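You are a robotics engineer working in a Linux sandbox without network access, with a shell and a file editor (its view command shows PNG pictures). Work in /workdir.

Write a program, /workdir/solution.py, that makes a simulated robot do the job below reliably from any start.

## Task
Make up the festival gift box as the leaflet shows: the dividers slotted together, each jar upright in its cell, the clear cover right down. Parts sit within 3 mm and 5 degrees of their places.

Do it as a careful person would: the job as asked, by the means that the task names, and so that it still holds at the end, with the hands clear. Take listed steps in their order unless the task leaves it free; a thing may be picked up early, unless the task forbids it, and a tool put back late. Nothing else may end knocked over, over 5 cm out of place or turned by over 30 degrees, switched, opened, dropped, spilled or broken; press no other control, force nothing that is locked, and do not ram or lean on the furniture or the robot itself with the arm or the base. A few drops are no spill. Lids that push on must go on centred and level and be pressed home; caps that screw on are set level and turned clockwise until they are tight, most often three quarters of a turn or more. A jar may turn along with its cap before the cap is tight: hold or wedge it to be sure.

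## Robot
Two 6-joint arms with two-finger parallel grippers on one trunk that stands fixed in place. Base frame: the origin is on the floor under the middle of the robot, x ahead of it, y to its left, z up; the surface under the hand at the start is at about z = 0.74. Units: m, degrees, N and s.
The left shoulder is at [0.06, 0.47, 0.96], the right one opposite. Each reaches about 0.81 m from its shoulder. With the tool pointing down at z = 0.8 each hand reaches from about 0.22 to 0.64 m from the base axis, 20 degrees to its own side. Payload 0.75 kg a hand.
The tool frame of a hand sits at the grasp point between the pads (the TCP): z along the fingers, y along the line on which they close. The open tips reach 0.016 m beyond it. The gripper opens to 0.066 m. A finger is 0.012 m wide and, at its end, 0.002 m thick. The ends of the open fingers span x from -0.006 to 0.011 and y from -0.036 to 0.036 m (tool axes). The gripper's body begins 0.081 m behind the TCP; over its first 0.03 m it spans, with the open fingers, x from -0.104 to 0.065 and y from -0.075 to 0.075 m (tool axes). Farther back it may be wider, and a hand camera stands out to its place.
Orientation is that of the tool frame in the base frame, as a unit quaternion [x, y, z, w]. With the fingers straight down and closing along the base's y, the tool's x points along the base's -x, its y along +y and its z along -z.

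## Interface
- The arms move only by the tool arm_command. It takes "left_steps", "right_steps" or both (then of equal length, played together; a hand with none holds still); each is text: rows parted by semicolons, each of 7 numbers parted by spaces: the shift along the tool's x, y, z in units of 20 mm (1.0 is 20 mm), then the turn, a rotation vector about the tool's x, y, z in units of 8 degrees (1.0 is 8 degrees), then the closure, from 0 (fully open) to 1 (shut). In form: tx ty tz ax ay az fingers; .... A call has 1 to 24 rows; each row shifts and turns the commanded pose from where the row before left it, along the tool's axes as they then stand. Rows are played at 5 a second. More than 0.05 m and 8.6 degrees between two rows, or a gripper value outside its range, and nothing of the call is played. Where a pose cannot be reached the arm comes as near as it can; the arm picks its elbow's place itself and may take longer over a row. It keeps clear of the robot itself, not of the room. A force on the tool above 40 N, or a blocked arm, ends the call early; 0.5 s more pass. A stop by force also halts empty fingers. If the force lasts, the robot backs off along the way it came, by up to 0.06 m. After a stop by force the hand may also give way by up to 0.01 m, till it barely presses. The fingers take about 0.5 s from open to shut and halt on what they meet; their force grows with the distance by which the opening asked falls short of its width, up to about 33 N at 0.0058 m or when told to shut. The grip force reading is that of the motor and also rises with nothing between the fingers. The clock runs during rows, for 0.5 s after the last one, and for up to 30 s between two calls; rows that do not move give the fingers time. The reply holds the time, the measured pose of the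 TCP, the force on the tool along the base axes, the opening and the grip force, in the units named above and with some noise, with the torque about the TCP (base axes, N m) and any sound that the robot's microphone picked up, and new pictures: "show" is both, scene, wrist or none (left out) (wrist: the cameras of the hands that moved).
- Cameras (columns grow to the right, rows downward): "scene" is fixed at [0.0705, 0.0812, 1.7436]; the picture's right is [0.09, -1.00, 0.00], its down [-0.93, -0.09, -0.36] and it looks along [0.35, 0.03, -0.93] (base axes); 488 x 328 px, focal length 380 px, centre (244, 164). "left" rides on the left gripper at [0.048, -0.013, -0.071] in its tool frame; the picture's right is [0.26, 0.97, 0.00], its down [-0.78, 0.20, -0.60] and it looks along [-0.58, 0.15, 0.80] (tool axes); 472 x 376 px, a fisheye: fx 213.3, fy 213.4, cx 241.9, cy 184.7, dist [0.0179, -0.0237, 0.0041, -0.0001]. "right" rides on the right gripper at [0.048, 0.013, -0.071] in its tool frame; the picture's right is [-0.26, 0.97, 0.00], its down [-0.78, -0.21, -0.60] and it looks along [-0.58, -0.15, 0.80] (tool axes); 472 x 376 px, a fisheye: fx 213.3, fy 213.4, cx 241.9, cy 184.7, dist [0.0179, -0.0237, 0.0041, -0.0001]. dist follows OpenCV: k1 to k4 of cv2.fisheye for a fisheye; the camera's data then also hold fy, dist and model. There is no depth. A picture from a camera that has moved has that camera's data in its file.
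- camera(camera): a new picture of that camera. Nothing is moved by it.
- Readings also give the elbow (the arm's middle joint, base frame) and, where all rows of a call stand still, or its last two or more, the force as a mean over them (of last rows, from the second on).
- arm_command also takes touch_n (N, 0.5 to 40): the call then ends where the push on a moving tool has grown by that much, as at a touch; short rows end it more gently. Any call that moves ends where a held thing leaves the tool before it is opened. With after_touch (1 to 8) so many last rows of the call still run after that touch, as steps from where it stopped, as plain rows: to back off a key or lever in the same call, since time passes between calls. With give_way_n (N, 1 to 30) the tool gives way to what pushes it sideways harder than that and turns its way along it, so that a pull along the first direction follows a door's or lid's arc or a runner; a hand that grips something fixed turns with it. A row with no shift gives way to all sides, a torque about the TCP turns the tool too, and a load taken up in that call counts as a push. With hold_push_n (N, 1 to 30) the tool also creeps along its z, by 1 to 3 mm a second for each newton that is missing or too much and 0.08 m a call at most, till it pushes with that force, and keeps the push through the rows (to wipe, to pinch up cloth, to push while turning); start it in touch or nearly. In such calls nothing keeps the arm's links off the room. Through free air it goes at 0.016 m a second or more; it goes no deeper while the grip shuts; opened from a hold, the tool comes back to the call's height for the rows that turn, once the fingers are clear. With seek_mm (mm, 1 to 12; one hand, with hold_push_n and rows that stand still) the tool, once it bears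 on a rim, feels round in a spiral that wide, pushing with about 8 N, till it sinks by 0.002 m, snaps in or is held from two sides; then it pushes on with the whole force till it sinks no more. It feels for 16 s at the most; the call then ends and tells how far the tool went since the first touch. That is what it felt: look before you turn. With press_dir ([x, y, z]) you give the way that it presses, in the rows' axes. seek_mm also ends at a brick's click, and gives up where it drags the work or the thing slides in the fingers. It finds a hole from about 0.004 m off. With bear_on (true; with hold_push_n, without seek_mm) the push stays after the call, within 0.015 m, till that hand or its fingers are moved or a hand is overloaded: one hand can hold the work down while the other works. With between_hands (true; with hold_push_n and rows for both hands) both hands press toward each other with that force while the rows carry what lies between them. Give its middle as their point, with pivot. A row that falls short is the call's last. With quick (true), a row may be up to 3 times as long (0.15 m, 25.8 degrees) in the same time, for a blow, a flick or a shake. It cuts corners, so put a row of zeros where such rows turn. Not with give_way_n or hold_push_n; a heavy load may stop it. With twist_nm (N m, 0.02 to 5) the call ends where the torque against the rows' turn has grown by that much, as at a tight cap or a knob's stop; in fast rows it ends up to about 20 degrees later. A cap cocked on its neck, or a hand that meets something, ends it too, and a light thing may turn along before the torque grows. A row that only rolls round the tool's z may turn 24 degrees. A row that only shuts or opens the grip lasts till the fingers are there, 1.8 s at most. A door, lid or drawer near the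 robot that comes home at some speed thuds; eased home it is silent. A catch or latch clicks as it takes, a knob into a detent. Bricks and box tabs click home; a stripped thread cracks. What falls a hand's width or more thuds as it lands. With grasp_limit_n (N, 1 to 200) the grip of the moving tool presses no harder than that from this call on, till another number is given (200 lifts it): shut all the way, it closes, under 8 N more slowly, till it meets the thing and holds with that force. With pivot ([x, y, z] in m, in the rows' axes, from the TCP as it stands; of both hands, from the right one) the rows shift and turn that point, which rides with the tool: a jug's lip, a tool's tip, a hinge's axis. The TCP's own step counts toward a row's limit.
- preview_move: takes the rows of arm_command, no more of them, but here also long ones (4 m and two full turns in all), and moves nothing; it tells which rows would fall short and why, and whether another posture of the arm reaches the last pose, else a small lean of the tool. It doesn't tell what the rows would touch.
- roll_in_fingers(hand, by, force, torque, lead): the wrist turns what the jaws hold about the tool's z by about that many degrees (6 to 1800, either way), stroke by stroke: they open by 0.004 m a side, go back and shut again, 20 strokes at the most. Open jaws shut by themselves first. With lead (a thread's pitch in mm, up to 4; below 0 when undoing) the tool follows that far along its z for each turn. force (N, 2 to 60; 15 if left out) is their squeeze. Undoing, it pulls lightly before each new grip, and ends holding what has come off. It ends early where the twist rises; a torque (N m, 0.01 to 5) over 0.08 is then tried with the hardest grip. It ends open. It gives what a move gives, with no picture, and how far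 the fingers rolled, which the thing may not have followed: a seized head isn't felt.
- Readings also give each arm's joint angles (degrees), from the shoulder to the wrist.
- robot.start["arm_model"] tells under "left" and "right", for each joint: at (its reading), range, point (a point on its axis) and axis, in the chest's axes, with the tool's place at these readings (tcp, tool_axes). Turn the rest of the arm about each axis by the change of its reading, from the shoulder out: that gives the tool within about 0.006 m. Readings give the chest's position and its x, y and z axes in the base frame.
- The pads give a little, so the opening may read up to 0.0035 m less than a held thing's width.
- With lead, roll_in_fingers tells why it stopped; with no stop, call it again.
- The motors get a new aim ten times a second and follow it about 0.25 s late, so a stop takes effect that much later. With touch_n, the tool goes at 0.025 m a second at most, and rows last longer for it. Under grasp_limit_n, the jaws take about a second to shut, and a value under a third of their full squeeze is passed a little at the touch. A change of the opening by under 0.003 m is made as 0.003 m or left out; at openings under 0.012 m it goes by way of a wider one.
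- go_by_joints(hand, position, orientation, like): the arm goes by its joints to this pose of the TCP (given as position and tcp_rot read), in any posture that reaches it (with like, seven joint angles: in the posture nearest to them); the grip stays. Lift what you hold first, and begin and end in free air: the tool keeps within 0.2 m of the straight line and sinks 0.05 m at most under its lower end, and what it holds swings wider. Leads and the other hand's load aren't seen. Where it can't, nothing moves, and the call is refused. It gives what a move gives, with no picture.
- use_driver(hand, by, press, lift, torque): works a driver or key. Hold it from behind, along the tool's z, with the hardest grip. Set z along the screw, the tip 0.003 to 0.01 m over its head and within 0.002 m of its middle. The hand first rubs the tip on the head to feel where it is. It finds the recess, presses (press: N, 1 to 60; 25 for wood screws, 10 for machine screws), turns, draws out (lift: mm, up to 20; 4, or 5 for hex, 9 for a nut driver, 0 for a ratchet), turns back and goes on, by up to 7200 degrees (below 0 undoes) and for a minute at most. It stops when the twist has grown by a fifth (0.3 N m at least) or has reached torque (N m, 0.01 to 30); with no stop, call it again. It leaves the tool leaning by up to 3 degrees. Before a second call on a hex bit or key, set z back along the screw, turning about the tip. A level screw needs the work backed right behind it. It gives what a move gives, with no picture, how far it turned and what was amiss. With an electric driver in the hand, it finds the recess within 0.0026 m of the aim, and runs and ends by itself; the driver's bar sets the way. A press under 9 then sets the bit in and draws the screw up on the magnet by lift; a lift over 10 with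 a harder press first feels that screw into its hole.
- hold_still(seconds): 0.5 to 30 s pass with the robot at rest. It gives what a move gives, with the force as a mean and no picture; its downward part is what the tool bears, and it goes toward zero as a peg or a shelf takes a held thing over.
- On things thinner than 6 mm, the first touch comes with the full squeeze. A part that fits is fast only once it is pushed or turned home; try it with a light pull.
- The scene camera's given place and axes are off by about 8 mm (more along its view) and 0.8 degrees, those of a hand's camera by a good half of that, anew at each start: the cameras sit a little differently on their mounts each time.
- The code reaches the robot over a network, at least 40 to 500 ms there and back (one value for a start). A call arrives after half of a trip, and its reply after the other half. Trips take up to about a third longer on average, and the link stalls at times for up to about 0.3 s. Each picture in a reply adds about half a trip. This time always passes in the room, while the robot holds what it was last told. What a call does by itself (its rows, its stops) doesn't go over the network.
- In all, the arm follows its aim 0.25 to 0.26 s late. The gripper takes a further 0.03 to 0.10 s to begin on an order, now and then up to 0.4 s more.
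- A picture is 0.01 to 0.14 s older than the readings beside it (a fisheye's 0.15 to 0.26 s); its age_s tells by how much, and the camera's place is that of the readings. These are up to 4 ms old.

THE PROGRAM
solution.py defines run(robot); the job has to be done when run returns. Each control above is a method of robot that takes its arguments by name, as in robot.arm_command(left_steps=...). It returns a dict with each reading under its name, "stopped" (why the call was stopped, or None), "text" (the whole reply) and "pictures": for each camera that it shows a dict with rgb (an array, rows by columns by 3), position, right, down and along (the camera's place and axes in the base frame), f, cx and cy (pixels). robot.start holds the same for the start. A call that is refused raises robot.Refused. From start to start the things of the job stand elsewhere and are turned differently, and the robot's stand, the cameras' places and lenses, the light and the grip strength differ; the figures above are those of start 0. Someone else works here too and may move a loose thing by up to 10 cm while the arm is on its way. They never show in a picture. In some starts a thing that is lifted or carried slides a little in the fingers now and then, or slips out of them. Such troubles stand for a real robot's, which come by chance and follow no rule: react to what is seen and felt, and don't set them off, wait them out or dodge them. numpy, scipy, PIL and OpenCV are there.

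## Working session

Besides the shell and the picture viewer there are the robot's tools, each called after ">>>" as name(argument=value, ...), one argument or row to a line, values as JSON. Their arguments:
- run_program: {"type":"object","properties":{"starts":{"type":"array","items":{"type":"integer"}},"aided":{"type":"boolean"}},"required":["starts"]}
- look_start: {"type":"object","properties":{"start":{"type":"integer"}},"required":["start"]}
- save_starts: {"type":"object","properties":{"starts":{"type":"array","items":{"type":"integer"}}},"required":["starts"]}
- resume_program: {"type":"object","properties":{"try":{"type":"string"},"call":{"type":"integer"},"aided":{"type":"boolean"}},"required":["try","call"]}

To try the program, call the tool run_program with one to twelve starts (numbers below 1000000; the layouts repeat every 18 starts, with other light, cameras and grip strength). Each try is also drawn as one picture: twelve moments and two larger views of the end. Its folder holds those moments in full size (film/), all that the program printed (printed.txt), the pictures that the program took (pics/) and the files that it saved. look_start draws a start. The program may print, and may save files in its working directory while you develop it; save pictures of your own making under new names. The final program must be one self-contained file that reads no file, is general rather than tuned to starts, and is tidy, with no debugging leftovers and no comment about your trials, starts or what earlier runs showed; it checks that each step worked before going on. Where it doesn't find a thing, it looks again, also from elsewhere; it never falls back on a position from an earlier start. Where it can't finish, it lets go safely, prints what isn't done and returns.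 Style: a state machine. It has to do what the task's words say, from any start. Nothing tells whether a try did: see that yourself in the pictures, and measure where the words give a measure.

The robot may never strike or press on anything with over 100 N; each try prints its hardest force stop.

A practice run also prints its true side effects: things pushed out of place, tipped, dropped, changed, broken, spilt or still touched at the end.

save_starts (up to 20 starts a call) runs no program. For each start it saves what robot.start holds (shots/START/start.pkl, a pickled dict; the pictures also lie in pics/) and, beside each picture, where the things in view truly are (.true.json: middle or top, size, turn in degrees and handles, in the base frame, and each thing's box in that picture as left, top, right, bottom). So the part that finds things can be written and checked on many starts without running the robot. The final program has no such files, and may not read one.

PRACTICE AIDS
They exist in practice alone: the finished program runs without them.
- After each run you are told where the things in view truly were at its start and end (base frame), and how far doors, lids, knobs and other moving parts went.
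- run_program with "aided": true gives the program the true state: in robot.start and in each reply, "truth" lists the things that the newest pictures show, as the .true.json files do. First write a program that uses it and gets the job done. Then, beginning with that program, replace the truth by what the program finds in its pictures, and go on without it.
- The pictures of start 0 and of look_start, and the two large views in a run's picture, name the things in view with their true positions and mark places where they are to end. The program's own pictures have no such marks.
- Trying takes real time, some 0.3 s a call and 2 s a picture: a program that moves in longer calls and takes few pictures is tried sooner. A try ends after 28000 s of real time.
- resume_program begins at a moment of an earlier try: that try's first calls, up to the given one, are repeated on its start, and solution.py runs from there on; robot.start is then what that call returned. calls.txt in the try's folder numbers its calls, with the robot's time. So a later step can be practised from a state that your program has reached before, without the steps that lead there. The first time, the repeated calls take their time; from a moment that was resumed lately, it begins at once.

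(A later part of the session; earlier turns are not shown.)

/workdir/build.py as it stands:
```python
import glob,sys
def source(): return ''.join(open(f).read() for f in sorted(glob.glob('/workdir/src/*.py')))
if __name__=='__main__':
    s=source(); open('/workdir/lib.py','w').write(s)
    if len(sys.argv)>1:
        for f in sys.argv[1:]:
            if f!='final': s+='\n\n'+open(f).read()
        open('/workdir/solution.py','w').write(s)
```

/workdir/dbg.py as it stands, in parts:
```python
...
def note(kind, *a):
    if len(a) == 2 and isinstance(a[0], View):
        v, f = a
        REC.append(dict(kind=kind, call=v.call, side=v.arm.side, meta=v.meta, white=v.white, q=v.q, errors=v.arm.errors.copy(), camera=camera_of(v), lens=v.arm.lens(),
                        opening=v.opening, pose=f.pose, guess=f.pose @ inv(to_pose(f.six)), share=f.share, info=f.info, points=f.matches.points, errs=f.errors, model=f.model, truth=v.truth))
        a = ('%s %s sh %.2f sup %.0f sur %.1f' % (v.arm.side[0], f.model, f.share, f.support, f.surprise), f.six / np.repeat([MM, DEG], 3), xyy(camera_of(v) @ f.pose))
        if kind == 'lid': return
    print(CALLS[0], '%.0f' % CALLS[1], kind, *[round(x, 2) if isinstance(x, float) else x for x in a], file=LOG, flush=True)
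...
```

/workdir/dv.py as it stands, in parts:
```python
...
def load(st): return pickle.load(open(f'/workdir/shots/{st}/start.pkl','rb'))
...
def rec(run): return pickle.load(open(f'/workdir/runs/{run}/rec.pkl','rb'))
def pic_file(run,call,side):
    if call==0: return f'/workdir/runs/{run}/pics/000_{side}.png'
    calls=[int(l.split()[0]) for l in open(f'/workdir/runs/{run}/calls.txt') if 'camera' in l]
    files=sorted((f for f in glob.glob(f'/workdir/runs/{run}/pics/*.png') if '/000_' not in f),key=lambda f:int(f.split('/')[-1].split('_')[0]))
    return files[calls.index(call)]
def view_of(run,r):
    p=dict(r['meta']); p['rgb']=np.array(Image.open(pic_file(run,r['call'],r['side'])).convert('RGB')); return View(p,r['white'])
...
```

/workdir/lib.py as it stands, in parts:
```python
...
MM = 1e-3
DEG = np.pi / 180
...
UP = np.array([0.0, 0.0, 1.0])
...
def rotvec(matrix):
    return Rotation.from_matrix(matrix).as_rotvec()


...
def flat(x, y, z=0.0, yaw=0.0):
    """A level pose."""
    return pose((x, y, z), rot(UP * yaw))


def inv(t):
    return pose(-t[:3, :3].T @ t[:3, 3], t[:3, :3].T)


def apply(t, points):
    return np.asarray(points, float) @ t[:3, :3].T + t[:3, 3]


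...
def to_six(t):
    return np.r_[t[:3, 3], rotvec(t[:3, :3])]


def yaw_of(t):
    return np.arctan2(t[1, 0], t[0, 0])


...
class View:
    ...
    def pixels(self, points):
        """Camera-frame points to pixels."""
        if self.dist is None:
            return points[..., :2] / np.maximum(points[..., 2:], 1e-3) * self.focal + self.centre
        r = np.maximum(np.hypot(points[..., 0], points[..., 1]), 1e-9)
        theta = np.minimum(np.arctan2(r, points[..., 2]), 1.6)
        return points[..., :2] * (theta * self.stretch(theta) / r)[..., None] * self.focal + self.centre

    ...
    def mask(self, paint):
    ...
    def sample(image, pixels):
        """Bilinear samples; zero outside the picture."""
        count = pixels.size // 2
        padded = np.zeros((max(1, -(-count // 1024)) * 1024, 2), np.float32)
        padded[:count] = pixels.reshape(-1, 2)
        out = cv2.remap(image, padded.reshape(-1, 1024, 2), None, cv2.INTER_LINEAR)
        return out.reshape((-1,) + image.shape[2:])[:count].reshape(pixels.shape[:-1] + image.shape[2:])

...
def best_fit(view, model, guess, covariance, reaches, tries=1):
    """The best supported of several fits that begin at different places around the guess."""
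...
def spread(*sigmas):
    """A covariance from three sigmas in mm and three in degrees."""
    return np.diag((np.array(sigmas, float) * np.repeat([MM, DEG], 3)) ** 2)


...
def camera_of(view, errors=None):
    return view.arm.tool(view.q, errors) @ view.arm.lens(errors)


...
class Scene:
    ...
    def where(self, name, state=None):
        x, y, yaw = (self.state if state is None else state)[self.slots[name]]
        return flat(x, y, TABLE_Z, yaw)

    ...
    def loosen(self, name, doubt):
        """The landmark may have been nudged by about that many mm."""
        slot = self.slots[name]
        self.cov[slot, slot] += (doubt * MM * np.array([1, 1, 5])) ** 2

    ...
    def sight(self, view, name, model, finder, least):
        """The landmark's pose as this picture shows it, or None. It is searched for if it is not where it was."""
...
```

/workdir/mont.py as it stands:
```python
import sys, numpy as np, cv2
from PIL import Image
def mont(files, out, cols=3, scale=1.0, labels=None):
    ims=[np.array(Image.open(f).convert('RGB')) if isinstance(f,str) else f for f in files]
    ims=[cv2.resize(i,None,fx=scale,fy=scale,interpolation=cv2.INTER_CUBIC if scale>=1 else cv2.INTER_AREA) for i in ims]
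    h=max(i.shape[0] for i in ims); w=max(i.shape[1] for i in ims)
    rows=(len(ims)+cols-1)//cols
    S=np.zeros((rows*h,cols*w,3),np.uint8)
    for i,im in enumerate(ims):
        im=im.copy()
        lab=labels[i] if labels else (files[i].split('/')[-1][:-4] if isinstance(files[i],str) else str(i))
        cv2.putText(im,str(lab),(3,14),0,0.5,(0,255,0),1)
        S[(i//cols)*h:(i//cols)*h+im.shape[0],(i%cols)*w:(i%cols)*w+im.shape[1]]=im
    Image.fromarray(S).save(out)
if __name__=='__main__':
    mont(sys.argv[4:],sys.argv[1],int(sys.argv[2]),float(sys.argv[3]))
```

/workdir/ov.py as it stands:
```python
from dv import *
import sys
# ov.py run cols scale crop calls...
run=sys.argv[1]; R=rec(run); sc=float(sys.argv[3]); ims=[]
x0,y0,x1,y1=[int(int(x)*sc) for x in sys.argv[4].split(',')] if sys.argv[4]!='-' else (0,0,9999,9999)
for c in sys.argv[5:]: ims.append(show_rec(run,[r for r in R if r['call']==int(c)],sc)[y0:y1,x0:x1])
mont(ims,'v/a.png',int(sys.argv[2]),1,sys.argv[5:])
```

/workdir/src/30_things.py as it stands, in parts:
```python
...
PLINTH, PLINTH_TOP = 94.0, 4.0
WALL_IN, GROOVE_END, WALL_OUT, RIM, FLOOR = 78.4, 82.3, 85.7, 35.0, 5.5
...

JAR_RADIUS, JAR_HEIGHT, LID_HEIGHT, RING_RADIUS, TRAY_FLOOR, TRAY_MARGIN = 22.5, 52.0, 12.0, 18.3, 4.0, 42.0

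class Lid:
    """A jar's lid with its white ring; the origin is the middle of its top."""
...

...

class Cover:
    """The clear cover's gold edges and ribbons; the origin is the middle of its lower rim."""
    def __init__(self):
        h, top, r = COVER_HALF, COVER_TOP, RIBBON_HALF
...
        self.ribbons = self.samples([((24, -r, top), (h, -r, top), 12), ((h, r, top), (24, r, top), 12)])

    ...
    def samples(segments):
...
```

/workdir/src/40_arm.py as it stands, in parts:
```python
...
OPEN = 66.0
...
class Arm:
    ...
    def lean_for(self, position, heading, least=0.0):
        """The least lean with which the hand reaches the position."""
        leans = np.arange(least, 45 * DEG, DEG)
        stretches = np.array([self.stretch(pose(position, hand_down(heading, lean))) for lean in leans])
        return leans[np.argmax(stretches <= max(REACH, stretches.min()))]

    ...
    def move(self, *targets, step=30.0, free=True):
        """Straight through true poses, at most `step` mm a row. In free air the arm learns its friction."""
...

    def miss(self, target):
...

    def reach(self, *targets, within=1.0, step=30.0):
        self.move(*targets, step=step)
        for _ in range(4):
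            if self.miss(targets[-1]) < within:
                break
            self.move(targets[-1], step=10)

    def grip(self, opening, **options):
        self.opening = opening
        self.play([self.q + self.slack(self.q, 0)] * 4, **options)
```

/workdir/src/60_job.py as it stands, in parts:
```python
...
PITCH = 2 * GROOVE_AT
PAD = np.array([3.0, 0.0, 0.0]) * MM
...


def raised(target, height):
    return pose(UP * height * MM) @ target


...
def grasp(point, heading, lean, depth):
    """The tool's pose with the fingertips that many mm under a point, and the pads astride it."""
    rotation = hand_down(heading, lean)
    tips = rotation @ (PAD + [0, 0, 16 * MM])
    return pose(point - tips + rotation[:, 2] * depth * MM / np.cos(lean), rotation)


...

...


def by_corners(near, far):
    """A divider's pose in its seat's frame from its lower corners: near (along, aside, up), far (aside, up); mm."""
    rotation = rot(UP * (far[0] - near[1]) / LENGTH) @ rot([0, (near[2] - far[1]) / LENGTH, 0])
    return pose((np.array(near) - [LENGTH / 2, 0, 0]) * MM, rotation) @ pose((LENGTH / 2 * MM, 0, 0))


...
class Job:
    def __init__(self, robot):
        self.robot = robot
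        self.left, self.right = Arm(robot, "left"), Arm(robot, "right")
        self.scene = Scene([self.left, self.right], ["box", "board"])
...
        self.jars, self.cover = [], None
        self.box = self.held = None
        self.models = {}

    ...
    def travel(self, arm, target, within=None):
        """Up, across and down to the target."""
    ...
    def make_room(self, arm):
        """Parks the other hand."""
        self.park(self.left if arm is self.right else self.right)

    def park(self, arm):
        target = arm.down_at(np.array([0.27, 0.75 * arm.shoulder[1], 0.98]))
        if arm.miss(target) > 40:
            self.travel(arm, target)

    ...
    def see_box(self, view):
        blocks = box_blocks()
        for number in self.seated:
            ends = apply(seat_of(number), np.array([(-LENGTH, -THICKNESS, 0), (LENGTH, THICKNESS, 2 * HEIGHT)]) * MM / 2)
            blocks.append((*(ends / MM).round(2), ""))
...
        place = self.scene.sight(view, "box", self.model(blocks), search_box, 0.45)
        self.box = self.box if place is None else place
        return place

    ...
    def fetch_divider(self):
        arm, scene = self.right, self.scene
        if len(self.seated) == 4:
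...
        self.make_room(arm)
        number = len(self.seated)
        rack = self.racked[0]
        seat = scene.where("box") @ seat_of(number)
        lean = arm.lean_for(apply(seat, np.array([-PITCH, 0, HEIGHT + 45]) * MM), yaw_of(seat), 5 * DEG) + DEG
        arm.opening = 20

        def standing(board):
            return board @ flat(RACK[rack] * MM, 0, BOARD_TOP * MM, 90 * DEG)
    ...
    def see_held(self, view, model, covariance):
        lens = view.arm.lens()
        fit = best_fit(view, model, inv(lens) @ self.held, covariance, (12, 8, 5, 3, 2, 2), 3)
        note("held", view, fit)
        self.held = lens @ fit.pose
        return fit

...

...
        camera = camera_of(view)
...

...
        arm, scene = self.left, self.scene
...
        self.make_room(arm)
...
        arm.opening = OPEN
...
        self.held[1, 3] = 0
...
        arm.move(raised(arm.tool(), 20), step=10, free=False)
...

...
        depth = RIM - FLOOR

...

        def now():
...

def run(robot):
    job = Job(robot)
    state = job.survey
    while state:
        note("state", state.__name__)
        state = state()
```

```bash
cd /workdir && python3 - <<'E'
p='src/30_things.py'; s=open(p).read()
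s=s.replace("COVER_HALF, COVER_TOP, RIBBON_HALF, BOW_TOP = 89.5, 59.0, 6.0, 79.0","COVER_HALF, COVER_TOP, RIBBON_HALF, BOW_TOP = 89.5, 56.0, 5.3, 79.0")
s=s.replace("self.wires = self.samples([((h, -h, z), (h, h, z), 24) for z in (0.5, top)])","self.wires = self.samples([((h, -h, top), (h, h, top), 32)])")
s=s.replace("TRAY_MARGIN = 22.5, 52.0, 12.0, 18.6,","TRAY_MARGIN = 22.5, 52.0, 12.0, 18.3,")
open(p,'w').write(s)

p='src/40_arm.py'; s=open(p).read()
a=s.index('    def miss(self'); b=s.index('    def reach(self')
s=s[:a]+'''    def miss(self, target):
        """How far (mm) the tool, or what lies within a hand's width of it, is off the target; height counts less."""
        tool = self.tool()
        shift, turn = tool[:3, 3] - target[:3, 3], rotvec(tool[:3, :3] @ target[:3, :3].T)
        return np.linalg.norm(np.r_[shift * [1, 1, 0.3], 0.06 * turn]) / MM

'''+s[b:]
open(p,'w').write(s)

p='src/60_job.py'; s=open(p).read()
s=s.replace('''PAD = np.array([3.0, 0.0, 0.0]) * MM
''','''PAD = np.array([3.0, 0.0, 0.0]) * MM
CELLS = ([("pink", (0, 0))] + [("orange", cell) for cell in ((0, -1), (1, 0), (-1, 0), (0, 1))]
         + [("blue", cell) for cell in ((1, -1), (-1, -1), (1, 1), (-1, 1))])
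''')
s=s.replace('''def by_corners(near, far):''','''def lid_seat(number):
    """Where a jar's lid belongs in the box, turned to the diagonal along which the hand holds it."""
    return flat(*np.r_[np.array(CELLS[number][1]) * PITCH, FLOOR + JAR_HEIGHT] * MM, -45 * DEG)


def by_corners(near, far):''')
s=s.replace("self.racked, self.seated = [0, 1, 2, 3], []","self.racked, self.seated, self.filled = [0, 1, 2, 3], [], []")
s=s.replace('''        place = self.scene.sight(view, "box"''','''        for number in self.filled:
            top = lid_seat(number)[:3, 3] / MM
            blocks += [(top - [a, b, JAR_HEIGHT], top + [a, b, 1], "") for a, b in ((24, 12), (12, 24), (20, 20))]
        place = self.scene.sight(view, "box"''')
s=s.replace('''        if len(self.seated) == 4:
            return None
''','''        if len(self.seated) == 4:
            return self.fetch_jar
''')
s=s.replace('''

def run(robot):''','''
    def see_lid(self, view, paint, guess, covariance, kind="lid1"):
        camera = camera_of(view)
        fit = best_fit(view, Lid(paint), inv(camera) @ guess, covariance, (12, 8, 5, 4, 3, 2), 3)
        note(kind, view, fit)
        return camera @ fit.pose if fit.share > 0.25 else None

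    def fetch_jar(self):
        arm, scene = self.left, self.scene
        if len(self.filled) == 9:
            return self.fetch_cover
        self.make_room(arm)
        number = len(self.filled)
        paint = CELLS[number][0]
        seat = scene.where("box") @ lid_seat(number)
        heading = yaw_of(seat)
        lean = arm.lean_for(raised(seat, 60)[:3, 3], heading, 3 * DEG)
        jar = min((jar for jar in self.jars if jar[0] == paint), key=lambda jar: np.linalg.norm(jar[1] - seat[:3, 3]))
        point = jar[1]
        arm.opening = OPEN
        for height in (60, 25):
            self.travel(arm, raised(grasp(point, heading, lean, 17), height), within=4)
            point = self.see_lid(arm.view(), paint, flat(*point, heading), spread(5, 5, 3, 1, 1, 0.1))[:3, 3]
        arm.reach(grasp(point, heading, lean, 17), within=1.5, step=12)
        point = self.see_lid(arm.view(), paint, flat(*point, heading), spread(2, 2, 2, 1, 1, 0.1))[:3, 3]
        arm.grip(0, grasp_limit_n=18)
        self.held = inv(arm.tool()) @ flat(*point, heading)
        note("grip", arm.width, lean / DEG, self.held[:3, 3] / MM)
        self.held[1, 3] = 0
        self.jars = [other for other in self.jars if other is not jar]
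        arm.move(raised(arm.tool(), 20), step=10, free=False)
        return self.seat_jar

    def seat_jar(self):
        arm, scene, number = self.left, self.scene, len(self.filled)
        paint = CELLS[number][0]
        depth = RIM - FLOOR

        def target(height):
            return raised(self.box @ lid_seat(number), height) @ inv(self.held)

        def now():
            lid = inv(self.box @ lid_seat(number)) @ arm.tool() @ self.held
            return np.r_[lid[:3, 3] / MM, apply(lid, -UP * JAR_HEIGHT * MM)[:2] / MM]

        def look():
            view = arm.view()
            before = now()
            self.see_box(view)
            self.see_held(view, Lid(paint), spread(2, 0.7, 2, 0.7, 2, 0.1))
            note("jar", before, now())
            return now()

        self.box = scene.where("box")
        self.travel(arm, target(JAR_HEIGHT + 12))
        look()
        arm.reach(target(depth + 8), within=1, step=12)
        look()
        arm.reach(target(depth + 4), within=1, step=12)
        for height in (depth - 8, 4, -1):
            arm.move(target(height), step=6, free=False)
            scene.loosen("box", 1)
            look()
        arm.grip(58)
        self.filled.append(number)
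        arm.move(raised(arm.tool(), 50), step=15)
        view = arm.view()
        self.see_box(view)
        lid = self.see_lid(view, paint, self.box @ lid_seat(number), spread(2, 2, 1, 1, 1, 0.1))
        note("placed", to_six(inv(self.box @ lid_seat(number)) @ lid) / np.repeat([MM, DEG], 3))
        return self.fetch_jar

    def fit_cover(self, view, guess, covariance):
        camera = camera_of(view)
        fit = best_fit(view, Cover(), inv(camera) @ guess, covariance, (12, 8, 5, 4, 3, 2), 3)
        note("cover", view, fit)
        return camera @ fit.pose

    def fetch_cover(self):
        arm, scene = self.right, self.scene
        self.make_room(arm)
        box = scene.where("box")
        turn = 45 * DEG
        lean = arm.lean_for(raised(box, 135)[:3, 3], yaw_of(box) + turn, 3 * DEG)

        def pinch(cover):
            return cover @ grasp(UP * BOW_TOP * MM, turn, lean, 19)

        arm.opening = OPEN
        self.travel(arm, raised(pinch(box), 50))
        self.see_box(arm.view())
        cover = self.cover
        for height in (90, 30):
            self.travel(arm, raised(pinch(cover), height), within=4)
            cover = self.fit_cover(arm.view(), cover, spread(6, 6, 4, 2, 2, 3))
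        arm.reach(pinch(cover), within=1.2, step=12)
        cover = self.fit_cover(arm.view(), cover, spread(2, 2, 2, 1, 1, 1))
        arm.grip(0, grasp_limit_n=25)
        self.held = inv(arm.tool()) @ cover
        note("grip", arm.width, lean / DEG, self.held[:3, 3] / MM)
        self.see_held(arm.view(), Cover(), spread(3, 3, 3, 2, 2, 3))
        arm.move(raised(arm.tool(), 30), step=10, free=False)
        self.see_held(arm.view(), Cover(), spread(3, 3, 3, 2, 2, 3))
        return self.seat_cover

    def seat_cover(self):
        arm, scene = self.right, self.scene

        def target(height):
            return raised(self.box, PLINTH_TOP + height) @ inv(self.held)

        def now():
            return to_six(inv(raised(self.box, PLINTH_TOP)) @ arm.tool() @ self.held) / np.repeat([MM, DEG], 3)

        def look():
            view = arm.view()
            before = now()
            self.see_box(view)
            self.see_held(view, Cover(), spread(2, 2, 2, 2, 2, 2))
            note("lidcover", before, now())
            return now()

        self.box = scene.where("box")
        arm.move(raised(arm.tool(), 40), step=15)
        self.travel(arm, target(75))
        look()
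        arm.reach(target(40), within=1, step=12)
        look()
        arm.reach(target(35), within=0.7, step=6)
        for height in (25, 15, 5, -2):
            arm.move(target(height), step=4, free=False)
            scene.loosen("box", 1)
            look()
        arm.grip(OPEN)
        arm.move(raised(arm.tool(), 50), step=15)
        view = arm.view()
        self.see_box(view)
        cover = self.fit_cover(view, raised(self.box, PLINTH_TOP), spread(3, 3, 3, 2, 2, 2))
        note("placed", to_six(inv(raised(self.box, PLINTH_TOP)) @ cover) / np.repeat([MM, DEG], 3))
        self.park(arm)
        return None


def run(robot):''')
open(p,'w').write(s)
E
cat > skip.py <<'E'
_init = Job.__init__
def init(s, robot):
    _init(s, robot); s.seated = [0, 1, 2, 3]
Job.__init__ = init
E
python3 build.py dbg.py skip.py
```

```text
(no output)
```

>>> run_program(
  starts=[1,2],
  aided=true,
)

```text
start 1: the program ran to its end; ended at 538 s after 301 calls; force stops 0; side effects: none; picture: runs/012_start1/film.png
truly, at the start (base frame, m): gift box middle [0.469, 0.044, 0.757], turned -90.0 degrees; card divider middle [0.285, -0.179, 0.764], turned -103.0 degrees; card divider middle [0.319, -0.186, 0.764], turned -103.0 degrees; card divider middle [0.353, -0.194, 0.764], turned -103.0 degrees; card divider middle [0.387, -0.202, 0.764], turned -103.0 degrees; aloo sev jar middle [0.421, 0.275, 0.77], turned -115.0 degrees; ratlami sev jar middle [0.489, 0.344, 0.77], turned -78.0 degrees; aloo sev jar middle [0.353, 0.343, 0.77], turned -91.0 degrees; ratlami sev jar middle [0.353, 0.207, 0.77], turned -104.0 degrees; gathiya jar middle [0.489, 0.208, 0.77], turned -67.0 degrees; ratlami sev jar middle [0.489, 0.276, 0.77], turned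 -80.0 degrees; aloo sev jar middle [0.353, 0.275, 0.77], turned -93.0 degrees; ratlami sev jar middle [0.421, 0.207, 0.77], turned -106.0 degrees; aloo sev jar middle [0.421, 0.343, 0.77], turned -69.0 degrees; clear cover middle [0.502, -0.228, 0.789], turned -103.0 degrees; jar tray middle [0.421, 0.275, 0.746], turned -90.0 degrees
truly, at the end (base frame, m): gift box middle [0.342, 0.037, 0.757], turned -90.0 degrees; card divider middle [0.285, -0.179, 0.764], turned -103.0 degrees; card divider middle [0.319, -0.186, 0.764], turned -103.0 degrees; card divider middle [0.353, -0.194, 0.764], turned -103.0 degrees; card divider middle [0.387, -0.202, 0.764], turned -103.0 degrees; aloo sev jar middle [0.397, -0.018, 0.771], turned -115.0 degrees; ratlami sev jar middle [0.341, 0.09, 0.771], turned -78.0 degrees; aloo sev jar middle [0.29, 0.092, 0.771], turned -91.0 degrees; ratlami sev jar middle [0.342, -0.015, 0.771], turned -104.0 degrees; gathiya jar middle [0.342, 0.038, 0.771], turned -67.0 degrees; ratlami sev jar middle [0.289, 0.037, 0.771], turned -79.0 degrees; aloo sev jar middle [0.289, -0.018, 0.771], turned -93.0 degrees; ratlami sev jar middle [0.395, 0.037, 0.771], turned -105.0 degrees; aloo sev jar middle [0.396, 0.092, 0.771], turned -69.0 degrees; clear cover middle [0.343, 0.038, 0.784], turned -90.0 degrees; jar tray middle [0.421, 0.275, 0.746], turned -90.0 degrees
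real 535 cpu 22

start 2: the program ran to its end; ended at 121 s after 57 calls; force stops 0; side effects: none; picture: runs/012_start2/film.png
truly, at the start (base frame, m): gift box middle [0.484, 0.145, 0.757], turned 1.0 degrees; card divider middle [0.278, -0.116, 0.764], turned -89.0 degrees; card divider middle [0.313, -0.116, 0.764], turned -89.0 degrees; card divider middle [0.348, -0.115, 0.764], turned -89.0 degrees; card divider middle [0.383, -0.115, 0.764], turned -89.0 degrees; aloo sev jar middle [0.402, 0.383, 0.77], turned -114.0 degrees; ratlami sev jar middle [0.469, 0.453, 0.77], turned -77.0 degrees; aloo sev jar middle [0.333, 0.45, 0.77], turned -90.0 degrees; ratlami sev jar middle [0.336, 0.314, 0.77], turned -103.0 degrees; gathiya jar middle [0.472, 0.317, 0.77], turned -66.0 degrees; ratlami sev jar middle [0.47, 0.385, 0.77], turned -79.0 degrees; aloo sev jar middle [0.334, 0.382, 0.77], turned -92.0 degrees; ratlami sev jar middle [0.404, 0.315, 0.77], turned -105.0 degrees; aloo sev jar middle [0.401, 0.451, 0.77], turned -68.0 degrees; clear cover middle [0.519, -0.199, 0.788], turned -169.0 degrees; divider board middle [0.428, -0.114, 0.749], turned -89.0 degrees
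truly, at the end (base frame, m): gift box middle [0.373, 0.12, 0.757], turned 19.0 degrees; card divider middle [0.278, -0.116, 0.764], turned -89.0 degrees; card divider middle [0.383, -0.115, 0.764], turned -89.0 degrees; aloo sev jar middle [0.402, 0.383, 0.77], turned -114.0 degrees; ratlami sev jar middle [0.469, 0.453, 0.77], turned -77.0 degrees; aloo sev jar middle [0.333, 0.45, 0.77], turned -90.0 degrees; ratlami sev jar middle [0.336, 0.314, 0.77], turned -103.0 degrees; gathiya jar middle [0.372, 0.119, 0.771], turned -66.0 degrees; ratlami sev jar middle [0.47, 0.385, 0.77], turned -79.0 degrees; aloo sev jar middle [0.334, 0.382, 0.77], turned -92.0 degrees; ratlami sev jar middle [0.459, 0.327, 0.77], turned -104.0 degrees; aloo sev jar middle [0.401, 0.451, 0.77], turned -68.0 degrees; clear cover middle [0.519, -0.199, 0.788], turned -169.0 degrees; jar tray middle [0.402, 0.383, 0.746], turned -89.0 degrees; divider board middle [0.428, -0.114, 0.749], turned -89.0 degrees; gift box leaflet middle [0.755, 0.11, 0.873], turned -87.0 degrees
Traceback (most recent call last):
  File "solution.py", line 1411, in run
    _run(Spy(robot))
    ~~~~^^^^^^^^^^^^
  File "solution.py", line 1370, in run
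    state = state()
  File "solution.py", line 1244, in fetch_jar
    point = self.see_lid(arm.view(), paint, flat(*point, heading), spread(5, 5, 3, 1, 1, 0.1))[:3, 3]
            ~~~~~~~~~~~~~~~~~~~~~~~~~~~~~~~~~~~~~~~~~~~~~~~~~~~~~~~~~~~~~~~~~~~~~~~~~~~~~~~~~~^^^^^^^
TypeError: 'NoneType' object is not subscriptable

real 107 cpu 7
```

```bash
cd /workdir && grep -E " jar |placed|grip|STOP|TEXT|CRASH" runs/012_start1/log.txt | cut -c1-120 | awk 'NR<=14 || /placed|grip/'; echo; sed -n '/state fetch_cover/,$p' runs/012_start1/log.txt | cut -c1-150; echo; tail -32 runs/012_start2/log.txt | head -20 | cut -c1-150
```

```text
34 77 grip 43.7 3.0 [ 1.79 -0.04 -0.7 ]
37 84 jar [-0.36  2.44 61.61 -0.58  2.88] [-0.19  3.05 62.04 -0.56  3.42]
43 94 jar [-1.85  0.88 36.59 -1.95  0.95] [-2.02  0.65 36.44 -1.96  0.59]
47 100 jar [-0.1   1.17 19.77 -0.03  1.37] [ 0.11  0.92 19.85  0.16  1.07]
49 103 jar [-0.57  0.19  3.75 -0.81  0.22] [-0.75  0.13  3.64 -0.91  0.13]
51 105 jar [-0.84  1.35 -0.49 -0.95  1.5 ] [-0.46  1.99 -0.64 -0.53  2.31]
54 110 placed [-0.41  0.77 -0.6  -0.09  0.32 -0.  ]
62 124 grip 43.3 3.0 [ 3.04 -0.29 -1.48]
65 131 jar [ 1.73  1.05 63.02  1.66  1.08] [-0.15  0.87 63.51 -0.39  0.86]
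68 135 jar [-0.61 -0.42 38.5  -0.35 -0.52] [-0.7  -0.43 38.58 -0.48 -0.54]
71 140 jar [-0.87  0.01 18.91 -1.02 -0.04] [-0.58 -0.13 18.94 -0.77 -0.15]
73 142 jar [-1.66  0.29  1.43 -1.67  0.38] [-1.58  0.49  1.42 -1.55  0.59]
75 145 jar [-1.17  0.48  0.24 -1.23  0.53] [-1.26  0.61  0.18 -1.31  0.6 ]
78 150 placed [-0.5   0.78 -0.61 -0.08  0.13 -0.  ]
85 162 grip 43.3 3.0 [ 4.39 -0.55 -1.42]
102 189 placed [ 0.5   0.   -0.73 -0.13  0.28 -0.  ]
109 201 grip 43.3 3.0 [ 4.07 -0.77 -1.23]
125 228 placed [ 0.42  0.02 -0.7  -0.11  0.35 -0.  ]
133 242 grip 43.3 3.0 [ 2.44  0.21 -4.31]
153 276 placed [-0.53 -0.92 -0.72 -0.09  0.3  -0.  ]
161 290 grip 43.7 5.0 [ 3.03 -0.65 -0.83]
181 325 placed [ 2.88 -0.51 -0.54 -0.12  0.26 -0.  ]
189 339 grip 43.7 3.0 [ 3.43  0.79 -1.3 ]
211 376 placed [ 1.21 -1.38 -0.83 -0.13  0.35  0.  ]
220 392 grip 43.7 3.0 [ 2.65  0.95 -0.71]
236 420 placed [-0.15  1.86 -0.89 -0.08  0.35 -0.  ]
243 432 grip 43.7 3.0 [ 4.63  0.46 -1.76]
261 462 placed [-1.04  1.69 -0.47 -0.08  0.21 -0.  ]
274 490 grip 39.1 4.0 [ 7.68 -0.69 76.05]
299 531 placed [ 1.73  1.07  1.73  0.01  0.12 -0.16]

261 462 state fetch_cover
262 468 move l  297 [265.7 351.3 975.1] err [-4.28 -1.08 -4.88] [-0.16  0.77 -0.47] F [0.3, -1.5, -0.8]
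264 474 move r  415 [342.5  43.7 874.5] err [-0.34  2.13  8.35] [ 0.17 -0.81 -0.04] F [-4.1, -7.1, -2.3]
265 474 measure r Solid:red sh 0.73 sup 65 sur 0.7 [-0.11 -0.06  0.88 -0.06  0.11 -0.21] [340.5  39.2 740.9   0.7]
266 479 move r  315 [ 506.2 -223.1  913.2] err [ 0.86 -0.84 -3.01] [ 0.66  0.24 -0.05] F [5.9, 2.3, 0.0]
267 479 cover r Cover: sh 0.71 sup 138 sur 0.2 [ 0.45  1.29  1.02  0.4  -0.24  0.45] [ 502.8 -223.1  751.   -12. ]
268 482 move r  56 [ 504.7 -221.4  857.9] err [-0.84  0.19  0.66] [ 0.1  -0.09  0.12] F [1.0, -0.8, -2.2]
269 482 cover r Cover: sh 0.74 sup 129 sur 0.1 [-0.38  0.04  1.17 -0.03  0.06  0.01] [ 502.4 -223.   752.2  -12. ]
270 484 move r  29 [ 504.1 -220.7  829.7] err [-1.21  0.74  1.37] [-0.07  0.04  0.09] F [-2.3, -2.3, -2.3]
271 486 move r  2 [ 504.5 -220.5  827. ] err [-0.81  0.94 -1.34] [-0.1   0.15  0.09] F [-1.2, 0.1, -1.0]
272 488 move r  2 [ 504.5 -221.6  830. ] err [-0.79 -0.17  1.59] [ 0.16 -0.38  0.09] F [7.0, 3.4, -0.4]
273 488 cover r Cover: sh 0.72 sup 112 sur 0.2 [-0.39 -0.13  0.65  0.01  0.01 -0.09] [ 502.  -223.   752.9  -12.1]
274 490 grip 39.1 4.0 [ 7.68 -0.69 76.05]
275 490 held r Cover: sh 0.71 sup 88 sur 0.0 [ 0.03 -0.04 -0.18 -0.29  0.    0.06] [ 502.1 -223.1  753.   -12. ]
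276 493 move r C 30 [ 500.5 -223.2  852.8] err [-3.14 -1.72 -6.43] [-0.29  0.63  0.14] F [1.6, 0.1, -2.0]
277 493 held r Cover: sh 0.70 sup 87 sur 0.0 [ 0.2   0.05 -0.04  0.03 -0.05 -0.09] [ 497.5 -224.6  776.2  -12. ]
277 493 state seat_cover
278 496 move r  40 [ 497.5 -224.8  888.1] err [-2.97 -1.61 -4.73] [-0.36  0.5   0.04] F [5.1, 2.3, -1.3]
279 501 move r  308 [340.4  39.7 893.5] err [-1.13 -1.45 -2.11] [-0.77 -0.57 -0.25] F [7.5, 13.3, 0.2]
280 501 measure r Solid:red sh 0.42 sup 51 sur 0.2 [ 0.05 -0.19 -0.39  0.02  0.08 -0.02] [340.7  39.3 739.6   0.8]
280 501 held r Cover: sh 0.68 sup 88 sur 13.1 [-0.24  0.27 -6.95  0.21  0.18  1.94] [340.2  37.3 809.8   2.5]
280 501 lidcover [-0.41 -2.47 72.91 -0.78 -0.56 -0.25] [-0.58 -2.29 65.95 -0.58 -0.36  1.69]
281 504 move r  26 [342.6  41.2 869.1] err [1.08 0.09 1.56] [-0.    0.25 -0.05] F [-4.8, -8.8, -4.0]
282 505 move r  2 [343.6  43.  869.9] err [2.05 1.9  2.28] [ 0.45 -0.32  0.09] F [5.8, 7.4, 0.3]
283 507 move r  4 [340.4  41.9 865. ] err [-1.15  0.77 -2.55] [-0.14 -0.05  0.08] F [4.1, 5.9, -1.3]
284 509 move r  3 [340.2  41.2 867. ] err [-1.34  0.06 -0.63] [ 0.16 -0.19  0.08] F [6.4, 11.9, -0.2]
285 510 move r  1 [340.9  41.1 871.3] err [-0.64 -0.03  3.76] [ 0.08  0.03 -0.06] F [0.8, 1.0, -1.0]
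286 510 measure r Solid:red sh 0.46 sup 38 sur 0.1 [-0.09 -0.09  0.25  0.01  0.07  0.01] [340.6  39.4 740.3   0.9]
286 510 held r Cover: sh 0.71 sup 92 sur 0.0 [ 0.07  0.02 -0.07 -0.    0.02 -0.  ] [340.1  39.7 787.8   0.8]
286 510 lidcover [-0.69  0.09 43.76  0.08  0.03 -0.06] [-0.62  0.11 43.69  0.08  0.05 -0.06]
287 513 move r  9 [341.   40.  862.1] err [-0.43 -1.1  -0.53] [-0.4  -0.01  0.07] F [-3.4, -5.9, -3.1]
288 515 move r  1 [342.   41.  862.9] err [ 0.57 -0.09  0.29] [ 0.01 -0.1  -0.07] F [0.7, 1.4, -2.2]
289 517 move r C 10 [341.6  40.8 850.7] err [ 0.18 -0.28 -1.92] [-0.22  0.18 -0.08] F [1.8, 3.1, -1.7]
290 517 measure r Solid:red sh 0.54 sup 36 sur 0.7 [-0.81  0.24  0.74  0.08 -0.04  0.18] [339.9  39.7 740.7   1. ]
290 517 held r Cover: sh 0.67 sup 87 sur 0.1 [ 0.25  0.32  0.01  0.24 -0.26  0.07] [341.1  39.5 767.4   0.7]
290 517 lidcover [-0.1  -0.6  23.09 -0.22  0.19 -0.08] [ 0.16 -0.29 23.09  0.02 -0.07 -0.01]
291 520 move r C 8 [341.8  41.5 841.4] err [ 0.25  0.39 -1.22] [-0.12 -0.   -0.13] F [4.7, 9.9, -0.9]
292 520 measure r Solid:red sh 0.65 sup 36 sur 0.4 [-0.03 -0.25  0.75 -0.01 -0.    0.12] [340.7  39.2 740.7   1. ]
292 520 held r Cover: sh 0.63 sup 83 sur 0.1 [-0.43 -0.09  0.27 -0.03  0.09  0.15] [340.3  39.6 758.5   0.8]
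292 520 lidcover [ 0.26  0.21 13.79 -0.12 -0.   -0.13] [-0.17  0.12 14.06 -0.15  0.09  0.02]
293 523 move r C 9 [341.3  40.7 832.7] err [-0.53 -0.46  0.36] [-0.01  0.02  0.11] F [2.0, 3.4, -1.2]
294 523 measure r Solid:red sh 0.80 sup 30 sur 0.5 [ 0.14 -0.29  0.87 -0.05  0.07  0.11] [340.8  39.2 740.9   1. ]
294 523 held r Cover: sh 0.69 sup 92 sur 0.0 [ 0.2   0.06 -0.15  0.05 -0.05 -0.04] [340.7  39.3 749.5   0.8]
294 523 lidcover [-0.56 -0.47  5.36 -0.01  0.02  0.11] [-0.35 -0.41  5.22  0.04 -0.03  0.08]
295 526 move r C 7 [343.5  42.1 835.1] err [1.8  0.86 9.64] [ 0.48 -0.23 -0.02] F [-7.7, -14.5, -1.0]
296 526 measure r Solid:red sh 0.68 sup 25 sur 0.5 [-0.35 -1.07  0.57 -0.    0.03  0.16] [340.4  38.4 740.6   1. ]
296 526 held r Cover: sh 0.70 sup 91 sur 0.3 [-0.55 -0.65  0.09 -0.54  0.4  -0.01] [342.3  40.4 752.9   0.8]
296 526 lidcover [ 2.16  1.53  7.62  0.48 -0.24 -0.02] [ 1.61  0.88  7.71 -0.06  0.16 -0.04]
298 531 move r  50 [344.9  41.2 885.7] err [ 0.45 -0.23 -0.6 ] [-0.   -0.01  0.31] F [7.0, 13.2, 0.8]
299 531 measure r Solid:red sh 0.67 sup 62 sur 0.2 [-0.23 -0.09  0.51 -0.02  0.08  0.04] [340.5  39.4 740.5   0.9]
299 531 cover r Cover: sh 0.72 sup 128 sur 0.8 [ 1.73  1.07  1.73  0.01  0.12 -0.16] [342.3  40.6 746.1   0.7]
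299 531 placed [ 1.73  1.07  1.73  0.01  0.12 -0.16]
301 538 move r  412 [ 269.8 -350.9  976.8] err [-0.15  1.63 -3.23] [ 0.4   1.03 -0.18] F [3.0, 2.1, 0.6]

45 102 move l C 12 [379.7 114.8 817.6] err [0.41 0.15 0.22] [-0.12 -0.04 -0.18] F [-0.4, 1.1, -2.3]
46 102 measure l Solid:red sh 0.73 sup 261 sur 0.4 [ 0.09  0.08 -0.15  0.2  -0.17  0.07] [376.9 116.5 739.9  18.3]
46 102 held l Lid:pink sh 0.60 sup 57 sur 0.0 [ 0.05  0.05 -0.05 -0.03 -0.08 -0.  ] [377.1 116.4 818.8 -26.8]
46 102 jar [ 0.29  0.39 21.71  0.37  0.31] [ 0.36  0.67 21.37  0.53  0.49]
47 105 move l C 17 [379.4 114.4 800.3] err [0.35 0.06 0.04] [-0.07  0.09 -0.01] F [3.5, -5.1, -2.0]
48 105 measure l Solid:red sh 0.73 sup 249 sur 0.4 [ 0.17  0.12 -0.2   0.15 -0.2   0.07] [377.1 116.5 739.8  18.4]
48 105 held l Lid:pink sh 0.59 sup 57 sur 0.0 [ 0.03  0.03  0.02  0.    0.14 -0.  ] [377.  115.8 801.4 -26.6]
48 105 jar [0.29 0.22 4.04 0.24 0.13] [ 0.3   0.08  4.16  0.11 -0.04]
49 108 move l C 5 [379.8 113.7 796.1] err [ 0.72 -0.67  0.86] [-0.07  0.02 -0.01] F [5.1, -5.4, 4.1]
50 108 measure l Solid:red sh 0.71 sup 236 sur 0.4 [ 0.18 -0.15  0.05  0.12 -0.21 -0.02] [377.2 116.3 740.   18.3]
50 108 held l Lid:pink sh 0.63 sup 60 sur 0.0 [ 0.05  0.03  0.04 -0.06  0.09  0.  ] [377.4 115.4 797.2 -26.7]
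50 108 jar [ 0.94 -0.27 -0.14  0.95 -0.33] [ 0.77 -0.23 -0.3   0.69 -0.37]
52 113 move l  50 [379.5 113.5 848.7] err [-0.34 -0.13  2.47] [-0.34 -0.09 -0.33] F [-0.6, -0.1, -0.7]
53 113 measure l Solid:red sh 0.74 sup 304 sur 0.3 [-0.7  -0.18 -0.18  0.06 -0.01 -0.04] [376.6 115.9 739.8  18.3]
53 113 lid1 l Lid:pink sh 0.79 sup 76 sur 0.6 [ 0.56 -0.59 -0.57 -0.13  0.28 -0.  ] [376.9 115.  796.8 -26.7]
53 113 placed [ 0.56 -0.59 -0.57 -0.13  0.28 -0.  ]
53 113 state fetch_jar
54 118 move l  201 [413.3 310.1 858.9] err [-0.25 -1.76  2.07] [-0.33 -0.12  0.21] F [-3.1, 0.0, -0.7]
55 118 lid1 l Lid:orange sh 0.91 sup 87 sur 0.7 [ 1.09 -2.57 -1.62 -0.11  0.21 -0.  ] [410.6 310.4 796.  -26.7]
56 120 move l  39 [412.6 308.4 819.7] err [-0.76 -0.65 -0.5 ] [-0.15  0.04  0.16] F [-3.2, 2.0, -1.3]
```

View /workdir/runs/012_start1/film.png

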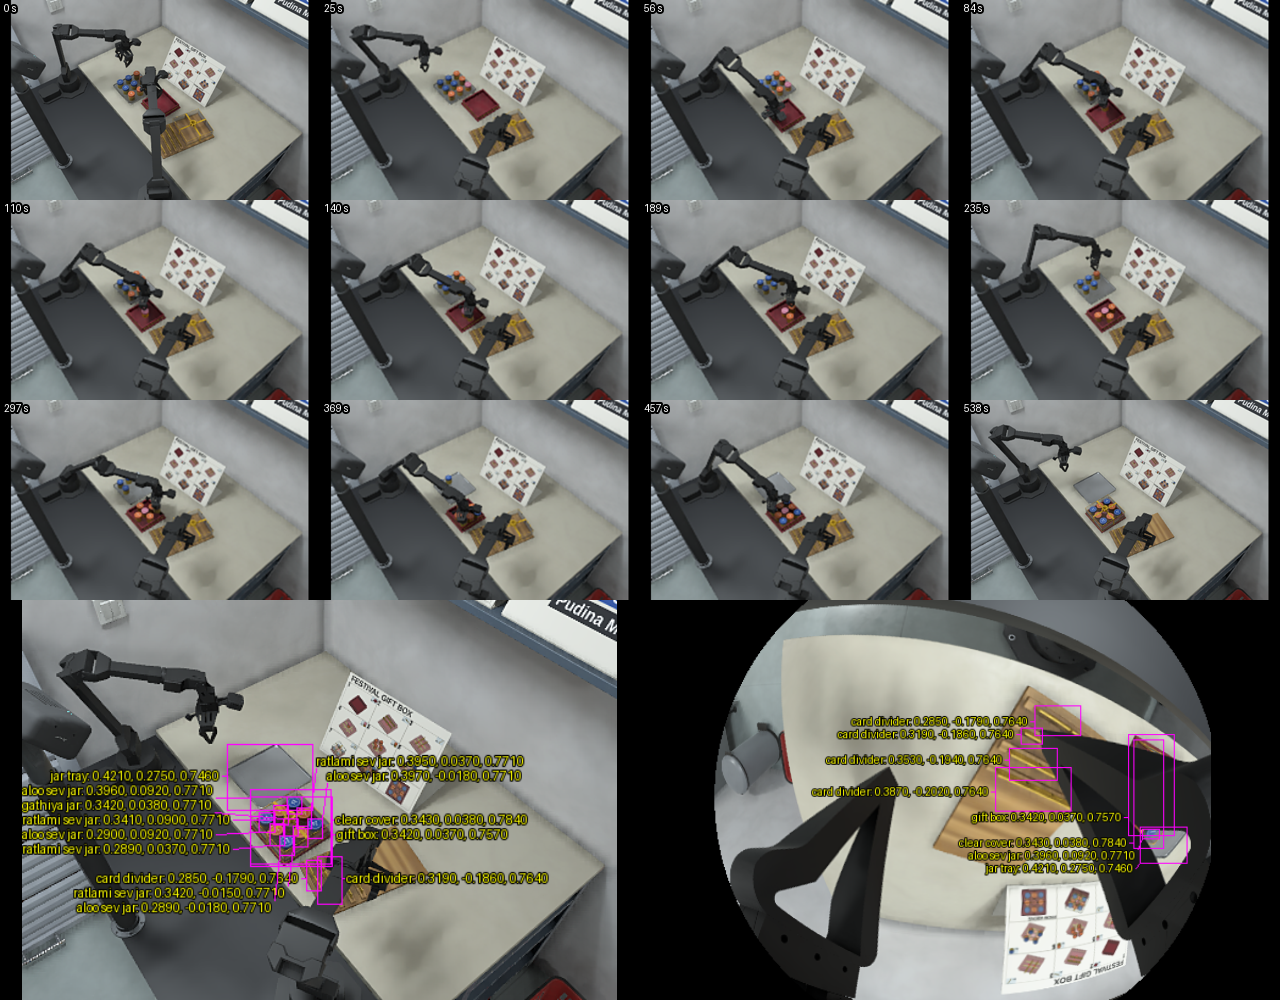

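```bash
cd /workdir && python3 ov.py 012_start1 3 1.3 30,0,450,376 51 181 265 273 286 294
```

```text
(no output)
```

View /workdir/v/a.png

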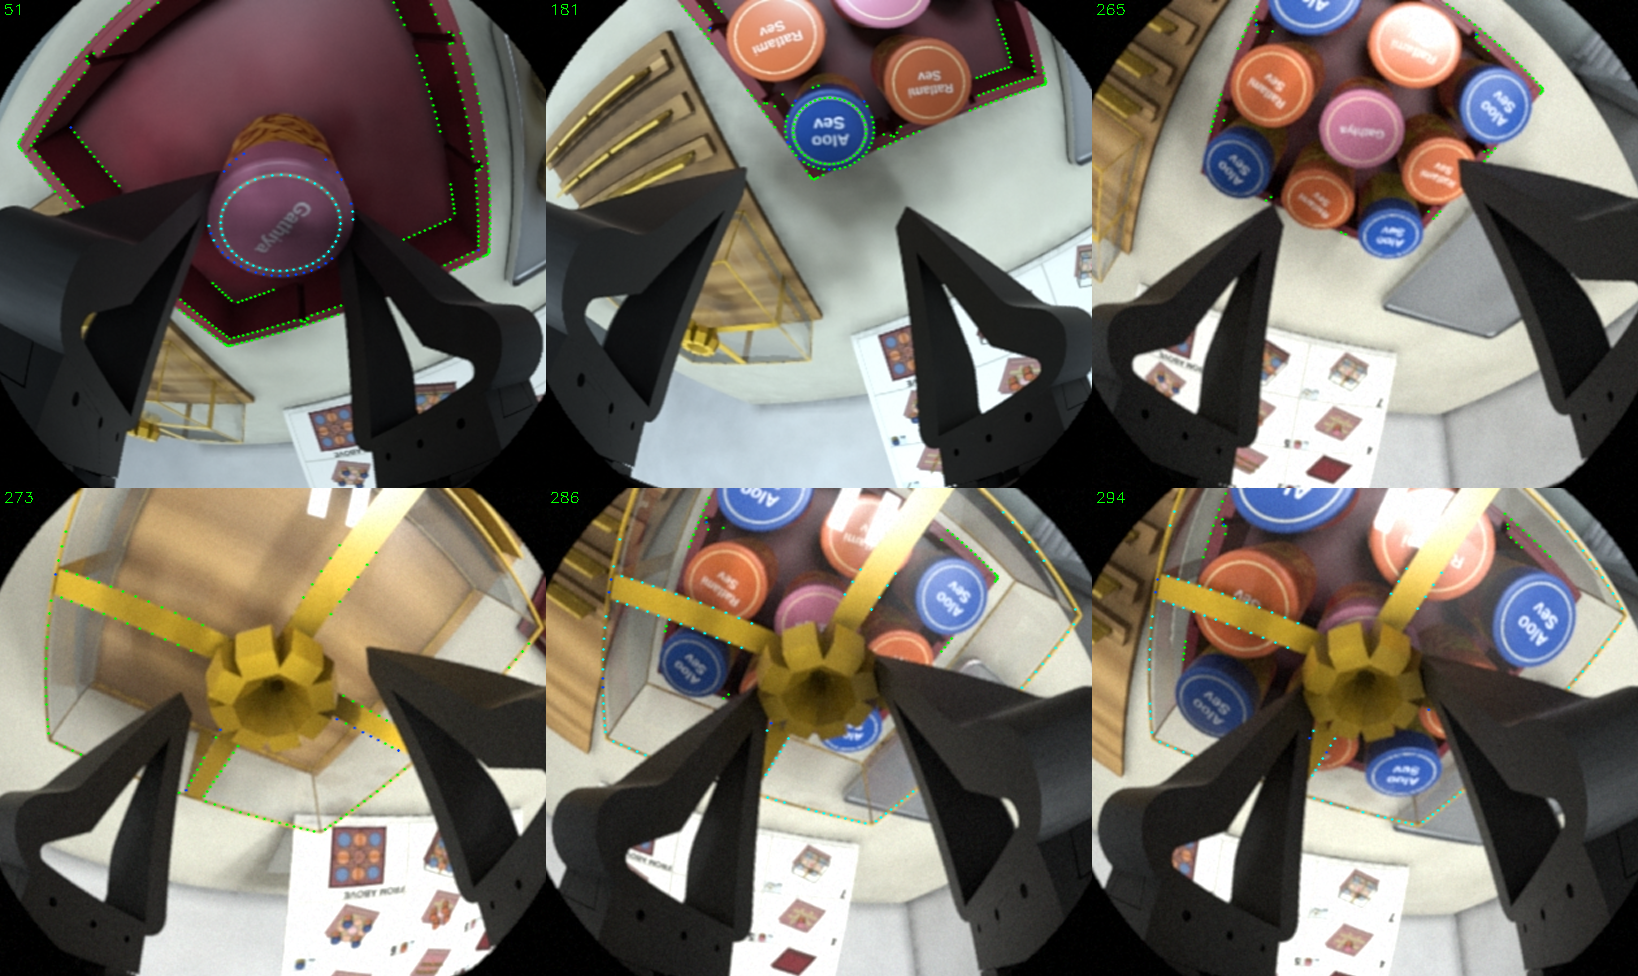

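```bash
cd /workdir && python3 - <<'E'
from dv import *
import lib
st=load(0); print(np.array(st['arm_model']['left']['range']))
# lid profile: radial colour profile in the lid plane, from close views
run='012_start1'; R=[r for r in rec(run) if r['kind']=='lid1']
for r in R[1::7][:5]:
    v=view_of(run,r); t=r['pose']; eye=inv(t)[:3,3]; paint=r['model'].split(':')[1]
    a0=np.arctan2(eye[1],eye[0]); out=[]
    # far side: radius at which paint ends ; near side: depth at which paint ends
    for da in (np.pi,np.pi*0.75,np.pi*1.25):
        rs=np.arange(20,26,0.1); o=np.array([np.cos(a0+da),np.sin(a0+da),0])
        c=v.sample(v.rgb,v.pixels(apply(t,rs[:,None]*o*MM))); g=np.linalg.norm(np.diff(c,axis=0),axis=1); g=np.convolve(g,np.ones(7),'same'); out.append(rs[g.argmax()])
    ds=np.arange(5,25,0.2); o=np.array([np.cos(a0),np.sin(a0),0])
    m=v.sample(v.mask(paint),v.pixels(apply(t,(22.5*o-ds[:,None]*UP)*MM)))
    print(r['call'],paint,eye/MM,np.round(out,1),'depth',ds[np.argmax(m<0.5)].round(1), 'share',round(r['share'],2))
run='011_start4'
for c in (40,58,119,154):
    r=[r for r in rec(run) if r['call']==c and r['kind']=='held'][0]; v=view_of(run,r)
    for p in ((-72,0,28),(-72,1.5,20),(-72,1.5,8),(-72,-1.5,8),(-81.5,0,14)):
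        px=v.pixels(apply(r['pose'],np.array([p])*MM)); print(c,p,v.sample(v.hue.astype(np.float32),px).round(0),v.sample(v.saturation.astype(np.float32),px).round(2),v.sample(v.value.astype(np.float32),px).round(2),end=' | ')
    print()
ims=[cv2.resize(np.array(Image.open(pic_file('011_start4',c,'right')).convert('RGB'))[y:y+130,x:x+130],None,fx=4,fy=4,interpolation=cv2.INTER_CUBIC) for c,x,y in ((40,160,70),(154,160,70),(32,170,80))]
mont(ims,'v/a.png',3,1,['40','154','32'])
E
```

```text
[[-175.  175.]
 [-104.   70.]
 [   0.    0.]
 [   2.  178.]
 [-175.  175.]
 [-105.  126.]
 [-175.  175.]]
31 pink [-47.71 -10.87  91.68] [21.7 22.1 22. ] depth 14.0 share 0.76
80 orange [-50.29 -14.48 128.91] [22.  22.1 21.8] depth 5.0 share 0.76
125 orange [-50.43 -14.1  115.01] [22.1 21.9 21.8] depth 14.8 share 0.8
160 blue [-51.2  -13.48  64.45] [21.3 21.3 21.5] depth 14.2 share 0.76
217 blue [-47.09 -13.88  91.77] [21.2 21.8 21.7] depth 12.8 share 0.86
40 (-72, 0, 28) [-78.] [0.76] [0.78] | 40 (-72, 1.5, 20) [-67.] [0.7] [0.68] | 40 (-72, 1.5, 8) [-64.] [0.72] [0.72] | 40 (-72, -1.5, 8) [-67.] [0.72] [0.73] | 40 (-81.5, 0, 14) [-73.] [0.52] [0.86] | 
58 (-72, 0, 28) [-76.] [0.76] [0.81] | 58 (-72, 1.5, 20) [-51.] [0.46] [0.61] | 58 (-72, 1.5, 8) [-55.] [0.67] [0.6] | 58 (-72, -1.5, 8) [-59.] [0.68] [0.65] | 58 (-81.5, 0, 14) [-73.] [0.61] [0.77] | 
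119 (-72, 0, 28) [-76.] [0.91] [0.33] | 119 (-72, 1.5, 20) [-49.] [0.5] [0.52] | 119 (-72, 1.5, 8) [-44.] [0.61] [0.55] | 119 (-72, -1.5, 8) [-50.] [0.62] [0.5] | 119 (-81.5, 0, 14) [-70.] [0.51] [0.57] | 
154 (-72, 0, 28) [-75.] [0.63] [0.27] | 154 (-72, 1.5, 20) [-42.] [0.37] [0.56] | 154 (-72, 1.5, 8) [-40.] [0.63] [0.52] | 154 (-72, -1.5, 8) [-50.] [0.65] [0.5] | 154 (-81.5, 0, 14) [-67.] [0.61] [0.54] | 
```

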